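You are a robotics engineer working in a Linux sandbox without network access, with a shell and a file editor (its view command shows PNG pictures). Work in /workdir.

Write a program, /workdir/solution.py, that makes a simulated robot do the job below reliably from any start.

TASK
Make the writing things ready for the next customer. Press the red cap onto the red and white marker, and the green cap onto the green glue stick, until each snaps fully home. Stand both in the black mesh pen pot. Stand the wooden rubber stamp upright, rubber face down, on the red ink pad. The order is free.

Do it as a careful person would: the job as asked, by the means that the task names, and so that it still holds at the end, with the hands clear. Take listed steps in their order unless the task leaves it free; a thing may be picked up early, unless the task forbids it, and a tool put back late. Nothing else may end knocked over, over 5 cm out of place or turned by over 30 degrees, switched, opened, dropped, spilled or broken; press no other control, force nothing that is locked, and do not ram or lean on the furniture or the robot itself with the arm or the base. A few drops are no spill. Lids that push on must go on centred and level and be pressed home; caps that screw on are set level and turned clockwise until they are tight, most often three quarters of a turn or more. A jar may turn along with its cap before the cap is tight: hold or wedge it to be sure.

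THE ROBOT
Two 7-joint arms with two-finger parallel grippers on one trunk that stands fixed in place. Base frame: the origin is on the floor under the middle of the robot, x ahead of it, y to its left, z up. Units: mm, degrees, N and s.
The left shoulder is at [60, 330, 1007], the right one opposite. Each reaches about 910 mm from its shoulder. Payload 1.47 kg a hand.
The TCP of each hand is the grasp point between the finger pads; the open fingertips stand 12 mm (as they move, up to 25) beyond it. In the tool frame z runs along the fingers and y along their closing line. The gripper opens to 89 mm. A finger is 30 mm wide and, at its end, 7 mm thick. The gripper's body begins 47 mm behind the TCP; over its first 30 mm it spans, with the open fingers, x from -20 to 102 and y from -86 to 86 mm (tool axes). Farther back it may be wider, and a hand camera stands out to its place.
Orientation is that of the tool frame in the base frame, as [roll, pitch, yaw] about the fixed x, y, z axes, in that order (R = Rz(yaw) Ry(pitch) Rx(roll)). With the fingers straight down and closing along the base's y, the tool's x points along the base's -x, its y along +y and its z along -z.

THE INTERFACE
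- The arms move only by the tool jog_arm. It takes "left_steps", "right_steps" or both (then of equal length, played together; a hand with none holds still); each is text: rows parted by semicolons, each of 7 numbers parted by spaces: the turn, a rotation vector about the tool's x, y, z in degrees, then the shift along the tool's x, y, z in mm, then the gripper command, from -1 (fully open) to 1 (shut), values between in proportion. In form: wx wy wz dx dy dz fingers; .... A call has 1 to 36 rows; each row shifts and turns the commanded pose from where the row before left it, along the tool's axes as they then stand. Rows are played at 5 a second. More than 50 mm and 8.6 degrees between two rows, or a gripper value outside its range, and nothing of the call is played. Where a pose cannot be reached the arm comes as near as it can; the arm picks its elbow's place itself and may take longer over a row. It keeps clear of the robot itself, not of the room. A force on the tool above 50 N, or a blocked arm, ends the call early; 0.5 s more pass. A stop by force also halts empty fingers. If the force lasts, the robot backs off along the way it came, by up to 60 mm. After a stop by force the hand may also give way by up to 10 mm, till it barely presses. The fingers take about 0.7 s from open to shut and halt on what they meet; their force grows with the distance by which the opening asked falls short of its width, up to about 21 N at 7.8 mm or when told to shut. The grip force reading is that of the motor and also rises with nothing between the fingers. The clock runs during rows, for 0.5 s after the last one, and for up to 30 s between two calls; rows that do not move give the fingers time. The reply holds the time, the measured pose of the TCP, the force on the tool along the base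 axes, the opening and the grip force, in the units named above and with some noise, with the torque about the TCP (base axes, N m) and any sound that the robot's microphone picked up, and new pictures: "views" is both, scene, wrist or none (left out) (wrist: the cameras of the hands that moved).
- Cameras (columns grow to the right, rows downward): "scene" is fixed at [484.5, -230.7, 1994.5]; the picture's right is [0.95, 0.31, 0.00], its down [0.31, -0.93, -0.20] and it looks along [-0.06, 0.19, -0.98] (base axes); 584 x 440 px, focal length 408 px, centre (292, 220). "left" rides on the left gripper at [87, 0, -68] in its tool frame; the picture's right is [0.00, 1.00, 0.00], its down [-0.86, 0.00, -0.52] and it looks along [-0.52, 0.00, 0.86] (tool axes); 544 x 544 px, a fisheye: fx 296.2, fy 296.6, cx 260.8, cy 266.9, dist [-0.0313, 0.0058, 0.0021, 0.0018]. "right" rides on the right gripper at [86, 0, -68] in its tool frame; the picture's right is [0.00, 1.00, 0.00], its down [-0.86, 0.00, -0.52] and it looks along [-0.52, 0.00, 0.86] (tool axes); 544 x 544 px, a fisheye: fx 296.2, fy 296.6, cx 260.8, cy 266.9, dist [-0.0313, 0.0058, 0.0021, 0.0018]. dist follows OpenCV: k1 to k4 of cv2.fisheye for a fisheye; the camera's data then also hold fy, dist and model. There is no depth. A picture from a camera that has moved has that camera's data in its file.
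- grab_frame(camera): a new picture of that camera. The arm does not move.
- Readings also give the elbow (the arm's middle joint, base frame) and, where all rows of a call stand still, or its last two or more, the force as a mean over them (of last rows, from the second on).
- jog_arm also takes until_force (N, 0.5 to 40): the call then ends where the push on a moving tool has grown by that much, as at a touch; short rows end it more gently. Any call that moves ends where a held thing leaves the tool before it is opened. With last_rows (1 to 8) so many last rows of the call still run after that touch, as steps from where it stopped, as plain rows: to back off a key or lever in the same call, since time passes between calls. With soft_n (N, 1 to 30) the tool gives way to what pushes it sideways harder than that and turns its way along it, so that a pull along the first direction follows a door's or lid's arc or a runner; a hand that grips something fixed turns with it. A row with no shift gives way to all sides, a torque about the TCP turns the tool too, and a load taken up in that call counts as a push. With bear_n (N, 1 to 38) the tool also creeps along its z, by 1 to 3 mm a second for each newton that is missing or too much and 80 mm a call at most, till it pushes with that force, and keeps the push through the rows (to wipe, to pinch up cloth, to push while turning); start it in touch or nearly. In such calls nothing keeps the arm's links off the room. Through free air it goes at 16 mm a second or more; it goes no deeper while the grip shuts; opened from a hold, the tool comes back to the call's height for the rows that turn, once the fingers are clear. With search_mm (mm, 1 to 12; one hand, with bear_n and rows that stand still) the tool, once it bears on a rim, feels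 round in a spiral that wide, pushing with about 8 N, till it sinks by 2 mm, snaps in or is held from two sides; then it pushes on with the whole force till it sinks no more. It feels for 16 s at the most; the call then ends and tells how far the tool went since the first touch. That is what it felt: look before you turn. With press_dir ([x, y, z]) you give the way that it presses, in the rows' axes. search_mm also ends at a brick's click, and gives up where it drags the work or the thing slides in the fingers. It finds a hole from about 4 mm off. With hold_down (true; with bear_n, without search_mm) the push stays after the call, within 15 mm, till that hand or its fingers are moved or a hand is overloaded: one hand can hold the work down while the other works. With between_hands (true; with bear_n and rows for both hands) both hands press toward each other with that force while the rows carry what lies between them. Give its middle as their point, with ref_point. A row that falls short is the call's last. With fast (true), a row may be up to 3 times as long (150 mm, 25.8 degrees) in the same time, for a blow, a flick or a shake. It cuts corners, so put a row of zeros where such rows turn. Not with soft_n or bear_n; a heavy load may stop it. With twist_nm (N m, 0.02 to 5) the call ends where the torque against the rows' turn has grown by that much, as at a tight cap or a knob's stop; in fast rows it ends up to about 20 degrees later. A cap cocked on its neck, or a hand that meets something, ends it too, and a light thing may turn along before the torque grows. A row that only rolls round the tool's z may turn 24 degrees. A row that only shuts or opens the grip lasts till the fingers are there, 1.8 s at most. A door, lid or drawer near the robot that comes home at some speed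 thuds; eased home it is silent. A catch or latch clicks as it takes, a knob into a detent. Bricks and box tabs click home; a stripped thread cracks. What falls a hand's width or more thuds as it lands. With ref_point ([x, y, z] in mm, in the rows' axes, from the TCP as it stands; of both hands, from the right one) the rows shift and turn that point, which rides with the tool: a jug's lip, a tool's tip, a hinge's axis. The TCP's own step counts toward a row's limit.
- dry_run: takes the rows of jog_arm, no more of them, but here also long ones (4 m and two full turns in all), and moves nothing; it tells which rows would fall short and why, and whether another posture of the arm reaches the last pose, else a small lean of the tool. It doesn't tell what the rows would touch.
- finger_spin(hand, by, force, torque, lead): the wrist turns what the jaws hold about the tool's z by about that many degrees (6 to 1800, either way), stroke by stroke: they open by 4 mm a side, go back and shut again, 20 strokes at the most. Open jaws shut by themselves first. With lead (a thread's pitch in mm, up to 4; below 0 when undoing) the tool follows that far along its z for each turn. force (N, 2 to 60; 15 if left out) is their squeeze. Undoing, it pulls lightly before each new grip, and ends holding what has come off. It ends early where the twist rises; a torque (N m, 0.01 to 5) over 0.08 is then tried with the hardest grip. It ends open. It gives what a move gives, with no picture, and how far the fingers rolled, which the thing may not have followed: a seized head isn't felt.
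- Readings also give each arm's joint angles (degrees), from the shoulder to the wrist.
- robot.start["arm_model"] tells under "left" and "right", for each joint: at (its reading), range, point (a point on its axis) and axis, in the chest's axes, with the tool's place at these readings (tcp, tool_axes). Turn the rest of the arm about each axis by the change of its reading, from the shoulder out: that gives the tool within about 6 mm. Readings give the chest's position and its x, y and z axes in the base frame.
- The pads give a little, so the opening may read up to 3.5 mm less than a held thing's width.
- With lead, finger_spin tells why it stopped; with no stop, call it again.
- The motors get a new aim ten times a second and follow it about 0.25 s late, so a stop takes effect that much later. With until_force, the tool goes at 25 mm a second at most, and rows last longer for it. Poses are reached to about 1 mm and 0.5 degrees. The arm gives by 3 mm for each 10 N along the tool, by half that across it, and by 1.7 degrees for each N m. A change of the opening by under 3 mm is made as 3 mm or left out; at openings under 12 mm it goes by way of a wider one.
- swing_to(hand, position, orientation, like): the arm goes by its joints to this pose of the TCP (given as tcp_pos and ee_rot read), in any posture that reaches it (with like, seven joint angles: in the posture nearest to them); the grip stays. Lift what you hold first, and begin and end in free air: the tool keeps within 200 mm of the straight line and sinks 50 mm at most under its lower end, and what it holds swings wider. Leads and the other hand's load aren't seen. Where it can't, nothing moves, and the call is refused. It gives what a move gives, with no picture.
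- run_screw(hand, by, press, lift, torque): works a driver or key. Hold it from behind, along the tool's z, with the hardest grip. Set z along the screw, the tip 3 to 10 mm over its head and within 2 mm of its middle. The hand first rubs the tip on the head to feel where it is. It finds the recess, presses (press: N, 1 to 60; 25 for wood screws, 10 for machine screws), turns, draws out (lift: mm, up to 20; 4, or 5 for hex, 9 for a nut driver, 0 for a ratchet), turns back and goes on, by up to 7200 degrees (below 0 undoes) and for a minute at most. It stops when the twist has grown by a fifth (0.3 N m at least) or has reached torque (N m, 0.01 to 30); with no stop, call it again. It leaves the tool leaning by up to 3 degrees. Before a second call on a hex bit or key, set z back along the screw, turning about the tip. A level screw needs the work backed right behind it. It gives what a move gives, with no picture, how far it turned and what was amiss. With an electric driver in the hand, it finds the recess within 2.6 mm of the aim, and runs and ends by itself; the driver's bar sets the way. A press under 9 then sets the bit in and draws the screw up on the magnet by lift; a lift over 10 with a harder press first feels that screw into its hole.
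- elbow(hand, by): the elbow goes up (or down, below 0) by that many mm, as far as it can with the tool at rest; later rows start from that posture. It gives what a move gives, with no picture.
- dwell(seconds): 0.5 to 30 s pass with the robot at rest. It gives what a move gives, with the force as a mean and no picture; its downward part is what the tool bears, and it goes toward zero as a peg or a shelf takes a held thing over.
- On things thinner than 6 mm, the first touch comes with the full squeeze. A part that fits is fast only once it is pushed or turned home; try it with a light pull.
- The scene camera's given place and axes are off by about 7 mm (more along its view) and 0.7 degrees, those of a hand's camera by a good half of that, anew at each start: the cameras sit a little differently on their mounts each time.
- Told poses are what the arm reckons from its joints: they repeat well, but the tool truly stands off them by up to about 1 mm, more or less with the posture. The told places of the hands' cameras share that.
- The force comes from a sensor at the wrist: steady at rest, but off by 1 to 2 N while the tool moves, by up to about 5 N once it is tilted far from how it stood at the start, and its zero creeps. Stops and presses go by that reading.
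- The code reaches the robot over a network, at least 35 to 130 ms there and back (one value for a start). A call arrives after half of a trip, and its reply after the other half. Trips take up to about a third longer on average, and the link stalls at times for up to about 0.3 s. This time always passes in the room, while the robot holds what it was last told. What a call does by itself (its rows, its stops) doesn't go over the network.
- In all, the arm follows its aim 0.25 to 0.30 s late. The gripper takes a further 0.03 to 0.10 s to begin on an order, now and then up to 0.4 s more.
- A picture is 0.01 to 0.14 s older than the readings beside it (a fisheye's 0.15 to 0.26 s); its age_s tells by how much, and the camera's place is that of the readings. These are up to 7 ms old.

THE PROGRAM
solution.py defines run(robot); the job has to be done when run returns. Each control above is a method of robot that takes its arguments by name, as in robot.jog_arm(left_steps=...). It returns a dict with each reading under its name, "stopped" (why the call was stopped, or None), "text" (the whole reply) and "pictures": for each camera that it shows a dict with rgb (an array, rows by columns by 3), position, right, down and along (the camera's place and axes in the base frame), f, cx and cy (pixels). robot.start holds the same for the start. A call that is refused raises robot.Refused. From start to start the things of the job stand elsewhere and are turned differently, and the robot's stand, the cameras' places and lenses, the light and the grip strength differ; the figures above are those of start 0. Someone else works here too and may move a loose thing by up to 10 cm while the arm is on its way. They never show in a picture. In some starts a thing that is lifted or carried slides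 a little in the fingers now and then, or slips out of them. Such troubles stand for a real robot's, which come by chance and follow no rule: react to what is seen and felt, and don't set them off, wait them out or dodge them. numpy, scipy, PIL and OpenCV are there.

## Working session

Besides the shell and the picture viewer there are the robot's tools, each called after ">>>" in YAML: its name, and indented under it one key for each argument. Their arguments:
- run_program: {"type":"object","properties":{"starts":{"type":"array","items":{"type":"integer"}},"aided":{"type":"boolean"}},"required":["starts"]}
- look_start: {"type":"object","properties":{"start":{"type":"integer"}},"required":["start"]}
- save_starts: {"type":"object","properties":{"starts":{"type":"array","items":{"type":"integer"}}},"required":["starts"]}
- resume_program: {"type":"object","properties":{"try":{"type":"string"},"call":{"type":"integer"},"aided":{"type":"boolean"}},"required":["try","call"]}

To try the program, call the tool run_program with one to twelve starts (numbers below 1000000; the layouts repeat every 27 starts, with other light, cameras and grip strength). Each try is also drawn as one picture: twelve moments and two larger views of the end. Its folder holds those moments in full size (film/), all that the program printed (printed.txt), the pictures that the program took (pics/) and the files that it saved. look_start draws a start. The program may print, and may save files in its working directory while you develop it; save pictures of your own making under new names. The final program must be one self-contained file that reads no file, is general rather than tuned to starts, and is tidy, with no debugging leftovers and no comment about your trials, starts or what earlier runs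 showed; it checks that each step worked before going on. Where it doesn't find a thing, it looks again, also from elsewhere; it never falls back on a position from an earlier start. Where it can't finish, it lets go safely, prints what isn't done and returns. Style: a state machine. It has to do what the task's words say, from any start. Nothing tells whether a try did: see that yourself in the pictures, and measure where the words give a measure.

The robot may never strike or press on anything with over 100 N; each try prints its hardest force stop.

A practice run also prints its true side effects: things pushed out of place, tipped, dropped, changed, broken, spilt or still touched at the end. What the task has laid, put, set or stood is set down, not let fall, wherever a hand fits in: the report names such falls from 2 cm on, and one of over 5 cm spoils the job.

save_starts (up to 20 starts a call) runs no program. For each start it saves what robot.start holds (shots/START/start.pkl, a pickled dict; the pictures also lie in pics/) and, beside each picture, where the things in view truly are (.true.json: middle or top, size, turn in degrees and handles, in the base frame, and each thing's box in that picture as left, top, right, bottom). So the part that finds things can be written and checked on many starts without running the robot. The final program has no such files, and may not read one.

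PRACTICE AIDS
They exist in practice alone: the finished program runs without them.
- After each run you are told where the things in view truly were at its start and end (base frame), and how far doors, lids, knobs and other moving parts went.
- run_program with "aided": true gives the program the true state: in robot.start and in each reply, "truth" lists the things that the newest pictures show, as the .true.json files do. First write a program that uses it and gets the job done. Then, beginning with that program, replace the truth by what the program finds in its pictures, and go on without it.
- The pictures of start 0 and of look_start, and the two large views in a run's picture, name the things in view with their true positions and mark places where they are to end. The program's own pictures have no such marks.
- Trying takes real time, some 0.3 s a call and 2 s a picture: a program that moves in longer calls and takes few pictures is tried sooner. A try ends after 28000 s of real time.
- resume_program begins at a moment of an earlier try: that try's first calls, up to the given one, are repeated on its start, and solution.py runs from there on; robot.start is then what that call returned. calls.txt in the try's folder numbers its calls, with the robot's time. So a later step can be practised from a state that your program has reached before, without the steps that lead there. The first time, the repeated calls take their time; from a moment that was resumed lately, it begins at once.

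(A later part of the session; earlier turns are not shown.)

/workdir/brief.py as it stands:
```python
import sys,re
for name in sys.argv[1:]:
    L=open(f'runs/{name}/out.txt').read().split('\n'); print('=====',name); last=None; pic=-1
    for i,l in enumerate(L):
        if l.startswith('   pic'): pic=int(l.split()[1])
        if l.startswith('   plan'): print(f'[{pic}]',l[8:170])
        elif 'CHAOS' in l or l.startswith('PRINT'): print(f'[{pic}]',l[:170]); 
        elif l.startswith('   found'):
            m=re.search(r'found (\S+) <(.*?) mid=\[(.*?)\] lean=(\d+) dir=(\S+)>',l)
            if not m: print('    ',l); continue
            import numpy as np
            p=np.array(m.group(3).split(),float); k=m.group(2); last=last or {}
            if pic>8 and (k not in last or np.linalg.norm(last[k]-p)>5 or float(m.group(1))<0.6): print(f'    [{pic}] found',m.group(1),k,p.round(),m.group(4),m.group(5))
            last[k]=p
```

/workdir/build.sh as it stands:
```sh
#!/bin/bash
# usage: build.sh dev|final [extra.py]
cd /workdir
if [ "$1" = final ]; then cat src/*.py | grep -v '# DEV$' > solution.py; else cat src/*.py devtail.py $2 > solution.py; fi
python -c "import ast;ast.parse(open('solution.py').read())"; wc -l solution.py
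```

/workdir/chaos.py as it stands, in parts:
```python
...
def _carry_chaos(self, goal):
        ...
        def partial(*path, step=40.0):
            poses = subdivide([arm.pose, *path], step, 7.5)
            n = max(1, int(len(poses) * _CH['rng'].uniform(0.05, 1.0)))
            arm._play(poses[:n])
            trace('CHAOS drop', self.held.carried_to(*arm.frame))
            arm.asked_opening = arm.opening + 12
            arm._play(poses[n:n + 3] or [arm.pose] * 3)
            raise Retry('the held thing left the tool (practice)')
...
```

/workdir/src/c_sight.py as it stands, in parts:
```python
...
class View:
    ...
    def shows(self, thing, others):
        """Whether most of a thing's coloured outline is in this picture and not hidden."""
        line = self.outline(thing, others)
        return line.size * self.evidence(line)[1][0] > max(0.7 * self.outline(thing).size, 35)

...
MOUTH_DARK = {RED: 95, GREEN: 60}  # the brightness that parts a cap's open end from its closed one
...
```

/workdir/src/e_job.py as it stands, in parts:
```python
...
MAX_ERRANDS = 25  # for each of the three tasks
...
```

```bash
cd /workdir && python3 brief.py 017_start47 | cut -c1-170; grep -h "CHAOS" runs/0{17,22}*/out.txt | awk '{print}' | sed 's/lean.*//' | sort -t'[' -k1,1 | awk '{print}' | cut -c15-80 | awk '{z=$NF; gsub(/\]/,"",z); if (z=="") {z=$(NF-1)}; print z, $0}' | sort -n | tail -12; cat runs/017_start47/printed.txt; ls runs/017_start47
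```

```text
===== 017_start47
[7] cost=14 right stamp->ink pad upend=False leeway=8 w=31 take=([ 782.1 -244.4  982. ] az=7 tilt=24) put=([668.4 -74.5 996. ] az=53 tilt=24) 1
[12] cost=4 right green cap->glue stick upend=False leeway=8 w=25 take=([ 429.1 -200.2  944. ] az=19 tilt=0) put=([ 518.2   56.6 1021.5] az=-50 tilt=0) 1
[16] cost=15 right capped glue stick->pen pot upend=False leeway=8 w=25 take=([ 519.2   56.4 1011. ] az=40 tilt=0) put=([ 411.5   64.8 1015. ] az=33 tilt=0) 1
[19]    CHAOS drop <capped glue stick mid=[ 491.8   54.9 1078.5] lean=0 dir=20>
[19] PRINT Starting over from a fresh look: the held thing left the tool (practice).
    [27] found 0.81 stamp [671. -70. 963.] 0 5
    [27] found 0.83 capped glue stick [534.  88. 922.] 90 38
[27] cost=22 left capped glue stick->None upend=False leeway=8 w=25 take=([533.4  87.2 935.8] az=38 tilt=0) put=([512.3 -31.6 935.8] az=-129 tilt=0) 1
[32] cost=12 right capped glue stick->None upend=True leeway=8 w=25 take=([512.3 -40.5 936.7] az=51 tilt=60) put=([524.4 -62.8 965.2] az=-29 tilt=-30) 1
[37] cost=16 left capped glue stick->pen pot upend=False leeway=8 w=25 take=([ 511.9  -55.4 1011. ] az=-40 tilt=0) put=([ 411.6   57.9 1015. ] az=-38 tilt=0) 1
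[42] cost=52 left marker->None upend=False leeway=8 w=18 take=([442.6 149.3 939.8] az=-180 tilt=40) put=([510.5 190.8 939.8] az=-78 tilt=40) 1
[47] cost=14 right marker->None upend=True leeway=8 w=18 take=([513.4 178.1 939.4] az=102 tilt=45) put=([492.  188.  978.6] az=169 tilt=-45) 2
[50] PRINT Starting over from a fresh look: the right arm fell short.
    [58] found 0.77 marker [512. 184. 919.] 90 -79
    [58] found 0.88 capped glue stick [412.  56. 962.] 0 5
[58] cost=14 left marker->None upend=True leeway=8 w=18 take=([512.8 179.2 939.4] az=101 tilt=45) put=([516.3 164.1 978.6] az=-78 tilt=-45) 1
[63] cost=4 left red cap->marker upend=False leeway=8 w=18 take=([419.5 249.4 952. ] az=-13 tilt=0) put=([ 511.7  184.3 1053.5] az=-108 tilt=0) 1
[66]    CHAOS drop <red cap mid=[ 427.4  245.2 1082.2] lean=0 dir=-7>
[66] PRINT Starting over from a fresh look: the held thing left the tool (practice).
    [74] found 0.83 red cap [428. 243. 932.] 0 -3
    [74] found 0.96 marker [511. 184. 974.] 0 2
[74] cost=10 left red cap->marker upend=False leeway=8 w=18 take=([425.7 243.8 951.7] az=-13 tilt=12) put=([ 508.8  184.4 1053.2] az=-18 tilt=12) 1
[78] cost=2 left capped marker->pen pot upend=False leeway=8 w=18 take=([ 510.9  184.3 1039. ] az=-18 tilt=0) put=([ 386.4   71.7 1043. ] az=-38 tilt=0) 1
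    [91] found 0.94 capped marker [387.  72. 982.] 0 -4
[91] PRINT The writing things are ready.
1078.6 <capped glue stick mid=[ 482.9 -195.4 1078.6] 
1081. <red cap mid=[ 454.3  159.7 1081. ] 
1081.4 <red cap mid=[ 616.2  172.4 1081.4] 
1081.6 <red cap mid=[ 483.3  138.2 1081.6] 
1081.7 <red cap mid=[ 417.4  120.7 1081.7] 
1082.2 <red cap mid=[ 427.4  245.2 1082.2] 
1082.2 <red cap mid=[ 452.   215.9 1082.2] 
1082.3 <red cap mid=[ 419.7  242.1 1082.3] 
1088.4 <capped marker mid=[ 439.   183.9 1088.4] 
1096.8 <capped marker mid=[ 551.   -24.1 1096.8] 
1098.7 <capped marker mid=[ 449.2  175.1 1098.7] 
1098.9 <capped marker mid=[ 470.    90.9 1098.9] 
Starting over from a fresh look: the held thing left the tool (practice).
Starting over from a fresh look: the right arm fell short.
Starting over from a fresh look: the held thing left the tool (practice).
The writing things are ready.
calls.txt
film
film.png
out.txt
pics
printed.txt
shots.pkl
solution.py
```

```bash
cd /workdir && grep -E "touch" runs/017_start47/out.txt; cp runs/017_start47/solution.py solution.py; grep -n "uniform" solution.py
```

```text
   touch True 0.30 [0.9 0.3 0.8]
   touch False 0.00 [0.  0.5 0. ]
   touch True 0.60 [ 0.1 -0.1  0.8]
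   touch True -1.19 [0.3 1.2 0.6]
   touch True -0.10 [0.  0.  0.8]
   touch True -0.40 [0.2 0.  0.4]
   touch True 0.60 [0.2 0.3 1. ]
   touch False 0.00 [ 0.2 -0.3 -0.3]
   touch True 0.10 [ 0.3 -0.3  0.5]
1731:            n = max(1, int(len(poses) * _CH['rng'].uniform(0.05, 0.9)))
```

>>> run_program:
  starts: [47]

```text
start 47: the program ran to its end; ended at 610 s after 377 calls; force stops 0; side effects: none; picture: runs/023_start47/film.png
truly, at the start (base frame, mm): marker middle [437.0, 150.0, 919.0], turned -90.0 degrees; pen pot middle [406.0, 62.0, 959.0], turned -146.0 degrees; glue stick middle [519.0, 58.0, 954.0], turned 35.0 degrees; rubber stamp middle [789.0, -244.0, 949.0], turned -42.0 degrees; ink pad middle [672.0, -70.0, 917.0], turned 7.0 degrees; marker cap middle [420.0, 250.0, 932.0], turned -90.0 degrees; glue stick cap middle [430.0, -200.0, 925.0], turned -90.0 degrees; scribbled gift card middle [645.0, 180.0, 910.0], turned -102.0 degrees
truly, at the end (base frame, mm): marker middle [388.0, 50.0, 977.0], turned -62.0 degrees; pen pot middle [406.0, 62.0, 959.0], turned -146.0 degrees; glue stick middle [414.0, 66.0, 958.0], turned 28.0 degrees; rubber stamp middle [672.0, -70.0, 963.0], turned -4.0 degrees; ink pad middle [672.0, -70.0, 917.0], turned 7.0 degrees; box lid middle [675.0, 460.0, 1005.0], turned -86.0 degrees; bell plunger middle [660.0, -360.0, 966.0], slid to -0.0 (shut 0.0, open 4.0); gift box middle [675.0, 460.0, 958.0], turned -86.0 degrees; desk bell middle [660.0, -360.0, 933.0], turned -90.0 degrees; gift card middle [640.0, 310.0, 910.0], turned -88.0 degrees; marker cap middle [388.0, 50.0, 1027.0], turned -57.0 degrees; glue stick cap middle [414.0, 66.0, 996.0], turned -165.0 degrees
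truly, parts that move: bell plunger slides from 0 (shut) to 4 (open) mm: -0 at the start, -0 to -0 on the way, -0 at the end; ink pad lid turns from 0 (shut) to 150 (open) degrees: 150 at the start, 150 to 150 on the way, 150 at the end; candy scale tare button slides from 0 (shut) to 2 (open) mm: -0 at the start, -0 to -0 on the way, -0 at the end; toy car front wheels turns from 0 (shut) to 360 (open) degrees: -0 at the start, -0 to -0 on the way, -0 at the end; top right unit drawer slides from 0 (shut) to 475 (open) mm: 0 at the start, 0 to 0 on the way, 0 at the end; spray bottle trigger turns from 0 (shut) to 20 (open) degrees: -0 at the start, -0 to -0 on the way, -0 at the end
Starting over from a fresh look: the held thing left the tool (practice).
Starting over from a fresh look: the held thing left the tool (practice).
The writing things are ready.
```

```bash
cd /workdir; python3 brief.py 023_start47 | cut -c1-150
sed -e 's/uniform(0.05, 1.0)/uniform(0.8, 1.0)/' -e 's/^CHAOS_KINDS.*/CHAOS_KINDS = [STAMP, GLUE.capped, MARKER.capped]/' -e 's/^CHAOS_N.*/CHAOS_N = 3/' chaos.py > chaos_late.py; ./build.sh dev chaos_late.py
```

```text
===== 023_start47
[7] cost=14 right stamp->ink pad upend=False leeway=8 w=31 take=([ 782.4 -244.6  982. ] az=7 tilt=24) put=([668.5 -74.7 996. ] az=53 tilt=24) 1
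[10]    CHAOS drop <stamp mid=[ 749.8 -187.  1017.9] lean=0 dir=154>
[10] PRINT Starting over from a fresh look: the held thing left the tool (practice).
    [18] found 0.75 stamp [ 758. -167.  949.] 0 151
[18] cost=19 right stamp->ink pad upend=False leeway=8 w=31 take=([ 750.7 -168.4  980.7] az=13 tilt=36) put=([665.7 -74.8 994.7] az=38 tilt=36) 1
[23] cost=4 right green cap->glue stick upend=False leeway=8 w=25 take=([ 428.7 -200.2  944. ] az=19 tilt=0) put=([ 517.8   57.  1021.5] az=-50 tilt=0
[27] cost=16 right capped glue stick->pen pot upend=False leeway=8 w=25 take=([ 517.7   58.1 1011. ] az=40 tilt=0) put=([ 411.7   65.  1015. ] az=33 t
[32] cost=52 left marker->None upend=False leeway=8 w=18 take=([489.2 149.  935.9] az=-0 tilt=0) put=([562.1 141.2 935.9] az=-21 tilt=0) 1
[37] cost=10 left marker->None upend=True leeway=8 w=18 take=([507.8 161.9 939.4] az=-21 tilt=45) put=([519.2 179.1 978.6] az=69 tilt=-45) 1
[42] cost=4 left red cap->marker upend=False leeway=8 w=18 take=([419.5 249.3 952. ] az=-13 tilt=0) put=([ 510.7  159.2 1053.5] az=-111 tilt=0) 1
[45]    CHAOS drop <red cap mid=[ 418.7  251.  1032.4] lean=0 dir=-16>
[45] PRINT Starting over from a fresh look: the held thing left the tool (practice).
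    [53] found 0.73 stamp [671. -71. 963.] 0 -4
    [53] found 0.92 marker [511. 160. 974.] 0 3
    [53] found 0.84 capped glue stick [413.  66. 962.] 0 -9
[53] cost=10 left red cap->marker upend=False leeway=8 w=18 take=([415.7 251.2 951.7] az=-12 tilt=12) put=([ 508.3  160.7 1053.2] az=-21 tilt=12) 1
[57] cost=1 left capped marker->pen pot upend=False leeway=8 w=18 take=([ 510.7  160.3 1039. ] az=-21 tilt=0) put=([ 385.9   50.  1043. ] az=19 tilt=0
    [70] found 0.92 capped marker [387.  50. 982.] 0 -13
    [70] found 0.84 capped glue stick [412.  76. 965.] 14 -82
[70] PRINT The writing things are ready.
1762 solution.py
```

```bash
cd /workdir && grep -n -E "^[A-Z_]+ t=|CHAOS" runs/017_start47/out.txt | sed -n '14,24p' | cut -c1-100; awk '$2>205 && $2<260' runs/017_start47/calls.txt | tr '\n' ';' | cut -c1-1200; tail -1 runs/017_start47/calls.txt; printf 'def run(robot):\n    robot.dwell(seconds=1)\n' > solution.py
```

```text
65:CARRY t=195 right ([ 518.6   58.5 1061. ] az=40 tilt=0)
66:   CHAOS drop <capped glue stick mid=[ 491.8   54.9 1078.5] lean=0 dir=20>
68:RECOVER t=198 right ([ 431.    62.  1131.3] az=35 tilt=0)
69:SURVEY t=200 right ([ 431.    62.  1131.3] az=35 tilt=0)
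91:CHOOSE t=246 right ([ 400. -430. 1250.] az=-15 tilt=31)
93:TAKE t=246 left ([ 400.  430. 1250.] az=15 tilt=31)
98:CARRY t=290 left ([533.7  87.6 985.8] az=37 tilt=0)
101:SET_DOWN t=300 left ([512.7 -31.1 967.9] az=-129 tilt=0)
105:CHOOSE t=307 left ([512.7 -31.1 985.9] az=-129 tilt=0)
107:TAKE t=316 right ([ 400. -430. 1250.] az=-15 tilt=31)
112:CARRY t=335 right ([511.4 -40.  986.7] az=52 tilt=60)
120 207.1 s jog_arm;121 208.2 s dwell;122 208.2 s grab_frame;123 211.3 s jog_arm;124 212.4 s dwell;125 212.4 s grab_frame;126 215.1 s jog_arm;127 216.2 s dwell;128 216.5 s grab_frame;129 219.7 s jog_arm;130 220.8 s dwell;131 220.9 s grab_frame;132 221.7 s jog_arm;133 225.3 s jog_arm;134 227.5 s jog_arm;135 228.6 s dwell;136 228.7 s grab_frame;137 231.8 s jog_arm;138 232.8 s dwell;139 232.9 s grab_frame;140 235.6 s jog_arm;141 236.6 s dwell;142 236.7 s grab_frame;143 239.9 s jog_arm;144 241.0 s dwell;145 241.1 s grab_frame;146 241.9 s jog_arm;147 245.6 s jog_arm;
482 804.3 s jog_arm
```

>>> resume_program:
  try: "017_start47"
  call: 120

```text
start 47: the program ran to its end; ended at 209 s after 1 calls; force stops 0; side effects: none; picture: runs/024_start47/film.png
truly, at the start (base frame, mm): marker middle [437.0, 150.0, 919.0], turned -90.0 degrees; pen pot middle [406.0, 62.0, 959.0], turned -146.0 degrees; glue stick middle [519.0, 58.0, 954.0], turned 35.0 degrees; rubber stamp middle [789.0, -244.0, 949.0], turned -42.0 degrees; ink pad middle [672.0, -70.0, 917.0], turned 7.0 degrees; marker cap middle [420.0, 250.0, 932.0], turned -90.0 degrees; glue stick cap middle [430.0, -200.0, 925.0], turned -90.0 degrees; scribbled gift card middle [645.0, 180.0, 910.0], turned -102.0 degrees
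truly, at the end (base frame, mm): marker middle [437.0, 150.0, 919.0], turned -90.0 degrees; pen pot middle [406.0, 62.0, 959.0], turned -146.0 degrees; glue stick middle [531.0, 86.0, 923.0], turned -53.0 degrees; rubber stamp middle [672.0, -69.0, 963.0], turned 5.0 degrees; ink pad middle [672.0, -70.0, 917.0], turned 7.0 degrees; marker cap middle [420.0, 250.0, 932.0], turned -90.0 degrees; glue stick cap middle [561.0, 109.0, 923.0], turned 127.0 degrees; bell plunger middle [660.0, -360.0, 966.0], slid to -0.0 (shut 0.0, open 4.0); gift card middle [640.0, 310.0, 910.0], turned -88.0 degrees; box lid middle [675.0, 460.0, 1005.0], turned -86.0 degrees; scribbled gift card middle [645.0, 180.0, 910.0], turned -102.0 degrees; desk bell middle [660.0, -360.0, 933.0], turned -90.0 degrees; gift box middle [675.0, 460.0, 958.0], turned -86.0 degrees
truly, parts that move: bell plunger slides from 0 (shut) to 4 (open) mm: -0 at the start, -0 to -0 on the way, -0 at the end; ink pad lid turns from 0 (shut) to 150 (open) degrees: 150 at the start, 150 to 150 on the way, 150 at the end; candy scale tare button slides from 0 (shut) to 2 (open) mm: -0 at the start, -0 to -0 on the way, -0 at the end; toy car front wheels turns from 0 (shut) to 360 (open) degrees: -0 at the start, -0 to -0 on the way, -0 at the end; top right unit drawer slides from 0 (shut) to 475 (open) mm: 0 at the start, 0 to 0 on the way, 0 at the end; second right unit drawer slides from 0 (shut) to 475 (open) mm: 0 at the start, 0 to 0 on the way, 0 at the end
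```

>>> resume_program:
  try: "017_start47"
  call: 482

```text
start 47: the program ran to its end; ended at 806 s after 1 calls; force stops 0; side effects: glue stick/cap was dropped, not set down; marker/cap was dropped, not set down; picture: runs/025_start47/film.png
truly, at the start (base frame, mm): marker middle [437.0, 150.0, 919.0], turned -90.0 degrees; pen pot middle [406.0, 62.0, 959.0], turned -146.0 degrees; glue stick middle [519.0, 58.0, 954.0], turned 35.0 degrees; rubber stamp middle [789.0, -244.0, 949.0], turned -42.0 degrees; ink pad middle [672.0, -70.0, 917.0], turned 7.0 degrees; marker cap middle [420.0, 250.0, 932.0], turned -90.0 degrees; glue stick cap middle [430.0, -200.0, 925.0], turned -90.0 degrees; scribbled gift card middle [645.0, 180.0, 910.0], turned -102.0 degrees
truly, at the end (base frame, mm): marker middle [388.0, 72.0, 977.0], turned 91.0 degrees; pen pot middle [406.0, 61.0, 959.0], turned -146.0 degrees; glue stick middle [413.0, 57.0, 958.0], turned 127.0 degrees; rubber stamp middle [672.0, -69.0, 963.0], turned 5.0 degrees; ink pad middle [672.0, -70.0, 917.0], turned 7.0 degrees; box lid middle [675.0, 460.0, 1005.0], turned -86.0 degrees; bell plunger middle [660.0, -360.0, 966.0], slid to -0.0 (shut 0.0, open 4.0); gift box middle [675.0, 460.0, 958.0], turned -86.0 degrees; desk bell middle [660.0, -360.0, 933.0], turned -90.0 degrees; marker cap middle [388.0, 72.0, 1027.0], turned -115.0 degrees; gift card middle [640.0, 310.0, 910.0], turned -88.0 degrees
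truly, parts that move: bell plunger slides from 0 (shut) to 4 (open) mm: -0 at the start, -0 to -0 on the way, -0 at the end; ink pad lid turns from 0 (shut) to 150 (open) degrees: 150 at the start, 150 to 150 on the way, 150 at the end; candy scale tare button slides from 0 (shut) to 2 (open) mm: -0 at the start, -0 to -0 on the way, -0 at the end; toy car front wheels turns from 0 (shut) to 360 (open) degrees: -0 at the start, -0 to -0 on the way, -0 at the end
```

```bash
cd /workdir && grep -E "^[A-Z_]+ t=|CHAOS|plan|touch|pressed|seat|cap top" runs/017_start47/out.txt | sed -n '25,100p' | cut -c1-110; for t in 246 307 355 400 720 760; do awk -v t=$t '$2>=t {print; exit}' runs/017_start47/calls.txt; done
```

```text
RECOVER t=198 right ([ 431.    62.  1131.3] az=35 tilt=0)
SURVEY t=200 right ([ 431.    62.  1131.3] az=35 tilt=0)
CHOOSE t=246 right ([ 400. -430. 1250.] az=-15 tilt=31)
   plan cost=22 left capped glue stick->None upend=False leeway=8 w=25 take=([533.4  87.2 935.8] az=38 tilt=0)
TAKE t=246 left ([ 400.  430. 1250.] az=15 tilt=31)
CARRY t=290 left ([533.7  87.6 985.8] az=37 tilt=0)
SET_DOWN t=300 left ([512.7 -31.1 967.9] az=-129 tilt=0)
   touch True 0.60 [ 0.1 -0.1  0.8]
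CHOOSE t=307 left ([512.7 -31.1 985.9] az=-129 tilt=0)
   plan cost=12 right capped glue stick->None upend=True leeway=8 w=25 take=([512.3 -40.5 936.7] az=51 tilt=60
TAKE t=316 right ([ 400. -430. 1250.] az=-15 tilt=31)
CARRY t=335 right ([511.4 -40.  986.7] az=52 tilt=60)
SET_DOWN t=342 right ([524.4 -62.8 997. ] az=-29 tilt=-30)
   touch True -1.19 [0.3 1.2 0.6]
CHOOSE t=352 right ([ 524.4  -62.8 1100. ] az=-29 tilt=0)
   plan cost=16 left capped glue stick->pen pot upend=False leeway=8 w=25 take=([ 511.9  -55.4 1011. ] az=-40 
TAKE t=360 left ([ 400.  430. 1250.] az=15 tilt=31)
CARRY t=378 left ([ 511.3  -54.9 1061. ] az=-40 tilt=0)
SET_DOWN t=385 left ([ 412.5   57.7 1130.8] az=-38 tilt=0)
   touch True -0.10 [0.  0.  0.8]
CHOOSE t=398 left ([ 412.5   57.7 1064.8] az=-38 tilt=0)
   plan cost=52 left marker->None upend=False leeway=8 w=18 take=([442.6 149.3 939.8] az=-180 tilt=40) put=([5
TAKE t=398 left ([ 412.5   57.7 1064.8] az=-38 tilt=0)
CARRY t=423 left ([442.7 149.4 989.8] az=-180 tilt=40)
SET_DOWN t=432 left ([510.5 190.9 971.8] az=-78 tilt=40)
   touch True -0.40 [0.2 0.  0.4]
CHOOSE t=440 left ([510.5 190.9 989.8] az=-78 tilt=40)
   plan cost=14 right marker->None upend=True leeway=8 w=18 take=([513.4 178.1 939.4] az=102 tilt=45) put=([49
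TAKE t=447 right ([ 400. -430. 1250.] az=-15 tilt=31)
CARRY t=468 right ([512.7 178.8 989.4] az=102 tilt=45)
RECOVER t=470 right ([ 500.9  181.8 1009.8] az=133 tilt=3)
SURVEY t=483 right ([ 512.7  178.8 1100. ] az=102 tilt=45)
CHOOSE t=528 right ([ 400. -430. 1250.] az=-15 tilt=31)
   plan cost=14 left marker->None upend=True leeway=8 w=18 take=([512.8 179.2 939.4] az=101 tilt=45) put=([516
TAKE t=528 left ([ 400.  430. 1250.] az=15 tilt=31)
CARRY t=559 left ([513.  178.7 989.4] az=102 tilt=45)
SET_DOWN t=567 left ([ 516.4  163.6 1011.1] az=-78 tilt=-45)
   touch True 0.60 [0.2 0.3 1. ]
CHOOSE t=578 left ([ 516.4  163.6 1100. ] az=-78 tilt=0)
   plan cost=4 left red cap->marker upend=False leeway=8 w=18 take=([419.5 249.4 952. ] az=-13 tilt=0) put=([ 
TAKE t=578 left ([ 516.4  163.6 1100. ] az=-78 tilt=0)
CARRY t=598 left ([ 419.7  249.6 1002. ] az=-13 tilt=0)
   CHAOS drop <red cap mid=[ 427.4  245.2 1082.2] lean=0 dir=-7>
RECOVER t=601 left ([ 448.   229.4 1101.6] az=-42 tilt=0)
SURVEY t=603 left ([ 448.   229.4 1101.6] az=-42 tilt=0)
CHOOSE t=648 left ([ 400.  430. 1250.] az=15 tilt=31)
   plan cost=10 left red cap->marker upend=False leeway=8 w=18 take=([425.7 243.8 951.7] az=-13 tilt=12) put=(
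TAKE t=648 left ([ 400.  430. 1250.] az=15 tilt=31)
CARRY t=682 left ([ 425.7  244.1 1001.7] az=-13 tilt=12)
SET_DOWN t=689 left ([ 508.6  185.1 1100.4] az=-18 tilt=12)
   touch False 0.00 [ 0.2 -0.3 -0.3]
SEAT t=694 left ([ 508.6  185.1 1052.9] az=-18 tilt=12)
   seat 18.10
   seat 18.10
PRESS t=705 left ([ 510.9  184.3 1014. ] az=72 tilt=0)
   cap top 1.00 [0.1 0.  0.5]
   pressed snap -0.70 [-0.8 -0.7 19.7]
CHOOSE t=719 left ([ 510.9  184.3 1091.5] az=72 tilt=0)
   plan cost=2 left capped marker->pen pot upend=False leeway=8 w=18 take=([ 510.9  184.3 1039. ] az=-18 tilt=
TAKE t=719 left ([ 510.9  184.3 1091.5] az=72 tilt=0)
CARRY t=740 left ([ 511.2  184.2 1090. ] az=-18 tilt=0)
SET_DOWN t=747 left ([ 387.3   72.3 1158.7] az=-38 tilt=0)
   touch True 0.10 [ 0.3 -0.3  0.5]
CHOOSE t=759 left ([ 387.3   72.3 1094. ] az=-38 tilt=0)
SURVEY t=759 left ([ 387.3   72.3 1094. ] az=-38 tilt=0)
CHOOSE t=804 left ([ 400.  430. 1250.] az=15 tilt=31)
REPORT t=804 left ([ 400.  430. 1250.] az=15 tilt=31)
148 270.9 s dry_run
173 307.3 s dwell
203 356.3 s jog_arm
231 401.3 s dry_run
426 720.6 s dry_run
453 760.5 s jog_arm
```

>>> resume_program:
  try: "017_start47"
  call: 203

```text
start 47: the program ran to its end; ended at 358 s after 1 calls; force stops 0; side effects: none; picture: runs/026_start47/film.png
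truly, at the start (base frame, mm): marker middle [437.0, 150.0, 919.0], turned -90.0 degrees; pen pot middle [406.0, 62.0, 959.0], turned -146.0 degrees; glue stick middle [519.0, 58.0, 954.0], turned 35.0 degrees; rubber stamp middle [789.0, -244.0, 949.0], turned -42.0 degrees; ink pad middle [672.0, -70.0, 917.0], turned 7.0 degrees; marker cap middle [420.0, 250.0, 932.0], turned -90.0 degrees; glue stick cap middle [430.0, -200.0, 925.0], turned -90.0 degrees; scribbled gift card middle [645.0, 180.0, 910.0], turned -102.0 degrees
truly, at the end (base frame, mm): marker middle [437.0, 150.0, 919.0], turned -90.0 degrees; pen pot middle [406.0, 62.0, 959.0], turned -146.0 degrees; glue stick middle [512.0, -55.0, 954.0], turned 124.0 degrees; rubber stamp middle [672.0, -69.0, 963.0], turned 5.0 degrees; ink pad middle [672.0, -70.0, 917.0], turned 7.0 degrees; glue stick cap middle [512.0, -55.0, 992.0], turned -70.0 degrees; ink pad lid middle [663.0, 2.0, 936.0], turned to 150.0 degrees (shut 0.0, open 150.0); receipt card middle [655.0, -160.0, 910.0], turned -94.0 degrees; scribbled gift card middle [645.0, 180.0, 910.0], turned -102.0 degrees; marker cap middle [420.0, 250.0, 932.0], turned -90.0 degrees; box lid middle [675.0, 460.0, 1005.0], turned -86.0 degrees; bell plunger middle [660.0, -360.0, 966.0], slid to -0.0 (shut 0.0, open 4.0); wrapped gift middle [765.0, 130.0, 940.0], turned -98.0 degrees; desk bell middle [660.0, -360.0, 933.0], turned -90.0 degrees; gift box middle [675.0, 460.0, 958.0], turned -86.0 degrees; gift card middle [640.0, 310.0, 910.0], turned -88.0 degrees
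truly, parts that move: bell plunger slides from 0 (shut) to 4 (open) mm: -0 at the start, -0 to -0 on the way, -0 at the end; ink pad lid turns from 0 (shut) to 150 (open) degrees: 150 at the start, 150 to 150 on the way, 150 at the end; candy scale tare button slides from 0 (shut) to 2 (open) mm: -0 at the start, -0 to -0 on the way, -0 at the end
```

>>> resume_program:
  try: "017_start47"
  call: 426

```text
start 47: the program ran to its end; ended at 722 s after 1 calls; force stops 0; side effects: glue stick/cap was dropped, not set down; marker/cap was dropped, not set down; picture: runs/027_start47/film.png
truly, at the start (base frame, mm): marker middle [437.0, 150.0, 919.0], turned -90.0 degrees; pen pot middle [406.0, 62.0, 959.0], turned -146.0 degrees; glue stick middle [519.0, 58.0, 954.0], turned 35.0 degrees; rubber stamp middle [789.0, -244.0, 949.0], turned -42.0 degrees; ink pad middle [672.0, -70.0, 917.0], turned 7.0 degrees; marker cap middle [420.0, 250.0, 932.0], turned -90.0 degrees; glue stick cap middle [430.0, -200.0, 925.0], turned -90.0 degrees; scribbled gift card middle [645.0, 180.0, 910.0], turned -102.0 degrees
truly, at the end (base frame, mm): marker middle [512.0, 184.0, 974.0], turned 111.0 degrees; pen pot middle [406.0, 61.0, 959.0], turned -146.0 degrees; glue stick middle [413.0, 57.0, 958.0], turned 127.0 degrees; rubber stamp middle [672.0, -69.0, 963.0], turned 5.0 degrees; ink pad middle [672.0, -70.0, 917.0], turned 7.0 degrees; marker cap middle [512.0, 184.0, 1023.0], turned -95.0 degrees; glue stick cap middle [413.0, 57.0, 996.0], turned -67.0 degrees; scribbled gift card middle [645.0, 180.0, 910.0], turned -102.0 degrees; gift card middle [640.0, 310.0, 910.0], turned -88.0 degrees; ink pad lid middle [663.0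, 2.0, 936.0], turned to 150.0 degrees (shut 0.0, open 150.0); wrapped gift middle [765.0, 130.0, 940.0], turned -98.0 degrees; box lid middle [675.0, 460.0, 1005.0], turned -86.0 degrees; packing tape strip middle [775.0, 290.0, 911.0], turned -90.0 degrees; gift box middle [675.0, 460.0, 958.0], turned -86.0 degrees; tape strip backing card middle [795.0, 290.0, 911.0], turned -90.0 degrees; packing tape strip middle [815.0, 290.0, 911.0], turned -90.0 degrees
truly, parts that move: ink pad lid turns from 0 (shut) to 150 (open) degrees: 150 at the start, 150 to 150 on the way, 150 at the end; toy car front wheels turns from 0 (shut) to 360 (open) degrees: -0 at the start, -0 to -0 on the way, -0 at the end; candy scale tare button slides from 0 (shut) to 2 (open) mm: -0 at the start, -0 to -0 on the way, -0 at the end
```

```bash
cd /workdir && for t in 470 578 598 603 648 689 705; do awk -v t=$t '$2>=t {print; exit}' runs/017_start47/calls.txt; done
```

```text
277 470.3 s jog_arm
336 578.1 s dwell
353 598.2 s jog_arm
357 603.1 s jog_arm
388 664.5 s dry_run
408 689.1 s jog_arm
416 705.0 s jog_arm
```

>>> resume_program:
  try: "017_start47"
  call: 231

```text
start 47: the program ran to its end; ended at 403 s after 1 calls; force stops 0; side effects: none; picture: runs/028_start47/film.png
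truly, at the start (base frame, mm): marker middle [437.0, 150.0, 919.0], turned -90.0 degrees; pen pot middle [406.0, 62.0, 959.0], turned -146.0 degrees; glue stick middle [519.0, 58.0, 954.0], turned 35.0 degrees; rubber stamp middle [789.0, -244.0, 949.0], turned -42.0 degrees; ink pad middle [672.0, -70.0, 917.0], turned 7.0 degrees; marker cap middle [420.0, 250.0, 932.0], turned -90.0 degrees; glue stick cap middle [430.0, -200.0, 925.0], turned -90.0 degrees; scribbled gift card middle [645.0, 180.0, 910.0], turned -102.0 degrees
truly, at the end (base frame, mm): marker middle [437.0, 150.0, 919.0], turned -90.0 degrees; pen pot middle [406.0, 62.0, 959.0], turned -146.0 degrees; glue stick middle [413.0, 57.0, 958.0], turned 127.0 degrees; rubber stamp middle [672.0, -69.0, 963.0], turned 5.0 degrees; ink pad middle [672.0, -70.0, 917.0], turned 7.0 degrees; glue stick cap middle [413.0, 57.0, 996.0], turned -67.0 degrees; marker cap middle [420.0, 250.0, 932.0], turned -90.0 degrees; ink pad lid middle [663.0, 2.0, 936.0], turned to 150.0 degrees (shut 0.0, open 150.0); scribbled gift card middle [645.0, 180.0, 910.0], turned -102.0 degrees; receipt card middle [655.0, -160.0, 910.0], turned -94.0 degrees; gift card middle [640.0, 310.0, 910.0], turned -88.0 degrees; wrapped gift middle [765.0, 130.0, 940.0], turned -98.0 degrees; bell plunger middle [660.0, -360.0, 966.0], slid to -0.0 (shut 0.0, open 4.0); desk bell middle [660.0, -360.0, 933.0], turned -90.0 degrees
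truly, parts that move: ink pad lid turns from 0 (shut) to 150 (open) degrees: 150 at the start, 150 to 150 on the way, 150 at the end; bell plunger slides from 0 (shut) to 4 (open) mm: -0 at the start, -0 to -0 on the way, -0 at the end
```

>>> resume_program:
  try: "017_start47"
  call: 360

```text
start 47: the program ran to its end; ended at 611 s after 1 calls; force stops 0; side effects: glue stick/cap was dropped, not set down; marker/cap was dropped, not set down; picture: runs/029_start47/film.png
truly, at the start (base frame, mm): marker middle [437.0, 150.0, 919.0], turned -90.0 degrees; pen pot middle [406.0, 62.0, 959.0], turned -146.0 degrees; glue stick middle [519.0, 58.0, 954.0], turned 35.0 degrees; rubber stamp middle [789.0, -244.0, 949.0], turned -42.0 degrees; ink pad middle [672.0, -70.0, 917.0], turned 7.0 degrees; marker cap middle [420.0, 250.0, 932.0], turned -90.0 degrees; glue stick cap middle [430.0, -200.0, 925.0], turned -90.0 degrees; scribbled gift card middle [645.0, 180.0, 910.0], turned -102.0 degrees
truly, at the end (base frame, mm): marker middle [512.0, 184.0, 974.0], turned 111.0 degrees; pen pot middle [406.0, 61.0, 959.0], turned -146.0 degrees; glue stick middle [413.0, 57.0, 958.0], turned 127.0 degrees; rubber stamp middle [672.0, -69.0, 963.0], turned 5.0 degrees; ink pad middle [672.0, -70.0, 917.0], turned 7.0 degrees; marker cap middle [428.0, 244.0, 932.0], turned -98.0 degrees; glue stick cap middle [413.0, 57.0, 996.0], turned -67.0 degrees; bell plunger middle [660.0, -360.0, 966.0], slid to -0.0 (shut 0.0, open 4.0); box lid middle [675.0, 460.0, 1005.0], turned -86.0 degrees; gift card middle [640.0, 310.0, 910.0], turned -88.0 degrees; desk bell middle [660.0, -360.0, 933.0], turned -90.0 degrees; gift box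 middle [675.0, 460.0, 958.0], turned -86.0 degrees; scribbled gift card middle [645.0, 180.0, 910.0], turned -102.0 degrees
truly, parts that move: ink pad lid turns from 0 (shut) to 150 (open) degrees: 150 at the start, 150 to 150 on the way, 150 at the end; bell plunger slides from 0 (shut) to 4 (open) mm: -0 at the start, -0 to -0 on the way, -0 at the end; toy car front wheels turns from 0 (shut) to 360 (open) degrees: -0 at the start, -0 to -0 on the way, -0 at the end
```

>>> resume_program:
  try: "017_start47"
  call: 353

```text
start 47: the program ran to its end; ended at 600 s after 1 calls; force stops 0; side effects: marker/cap is still touched; picture: runs/030_start47/film.png
truly, at the start (base frame, mm): marker middle [437.0, 150.0, 919.0], turned -90.0 degrees; pen pot middle [406.0, 62.0, 959.0], turned -146.0 degrees; glue stick middle [519.0, 58.0, 954.0], turned 35.0 degrees; rubber stamp middle [789.0, -244.0, 949.0], turned -42.0 degrees; ink pad middle [672.0, -70.0, 917.0], turned 7.0 degrees; marker cap middle [420.0, 250.0, 932.0], turned -90.0 degrees; glue stick cap middle [430.0, -200.0, 925.0], turned -90.0 degrees; scribbled gift card middle [645.0, 180.0, 910.0], turned -102.0 degrees
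truly, at the end (base frame, mm): marker middle [512.0, 184.0, 974.0], turned 111.0 degrees; pen pot middle [406.0, 61.0, 959.0], turned -146.0 degrees; glue stick middle [413.0, 57.0, 958.0], turned 127.0 degrees; rubber stamp middle [672.0, -69.0, 963.0], turned 5.0 degrees; ink pad middle [672.0, -70.0, 917.0], turned 7.0 degrees; marker cap middle [420.0, 250.0, 983.0], turned -90.0 degrees; glue stick cap middle [413.0, 57.0, 996.0], turned -67.0 degrees; gift card middle [640.0, 310.0, 910.0], turned -88.0 degrees; scribbled gift card middle [645.0, 180.0, 910.0], turned -102.0 degrees; box lid middle [675.0, 460.0, 1005.0], turned -86.0 degrees; gift box middle [675.0, 460.0, 958.0], turned -86.0 degrees; ink pad lid middle [663.0, 2.0, 936.0], turned to 150.0 degrees (shut 0.0, open 150.0); packing tape strip middle [775.0, 290.0, 911.0], turned -90.0 degrees; wrapped gift middle [765.0, 130.0, 940.0], turned -98.0 degrees; tape strip backing card middle [795.0, 290.0, 911.0], turned -90.0 degrees; bell plunger middle [660.0, -360.0, 966.0], slid to -0.0 (shut 0.0, open 4.0)
truly, parts that move: ink pad lid turns from 0 (shut) to 150 (open) degrees: 150 at the start, 150 to 150 on the way, 150 at the end; bell plunger slides from 0 (shut) to 4 (open) mm: -0 at the start, -0 to -0 on the way, -0 at the end; toy car front wheels turns from 0 (shut) to 360 (open) degrees: -0 at the start, -0 to -0 on the way, -0 at the end
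```

```bash
cd /workdir; ./build.sh dev chaos_late.py
```

```text
1762 solution.py
```

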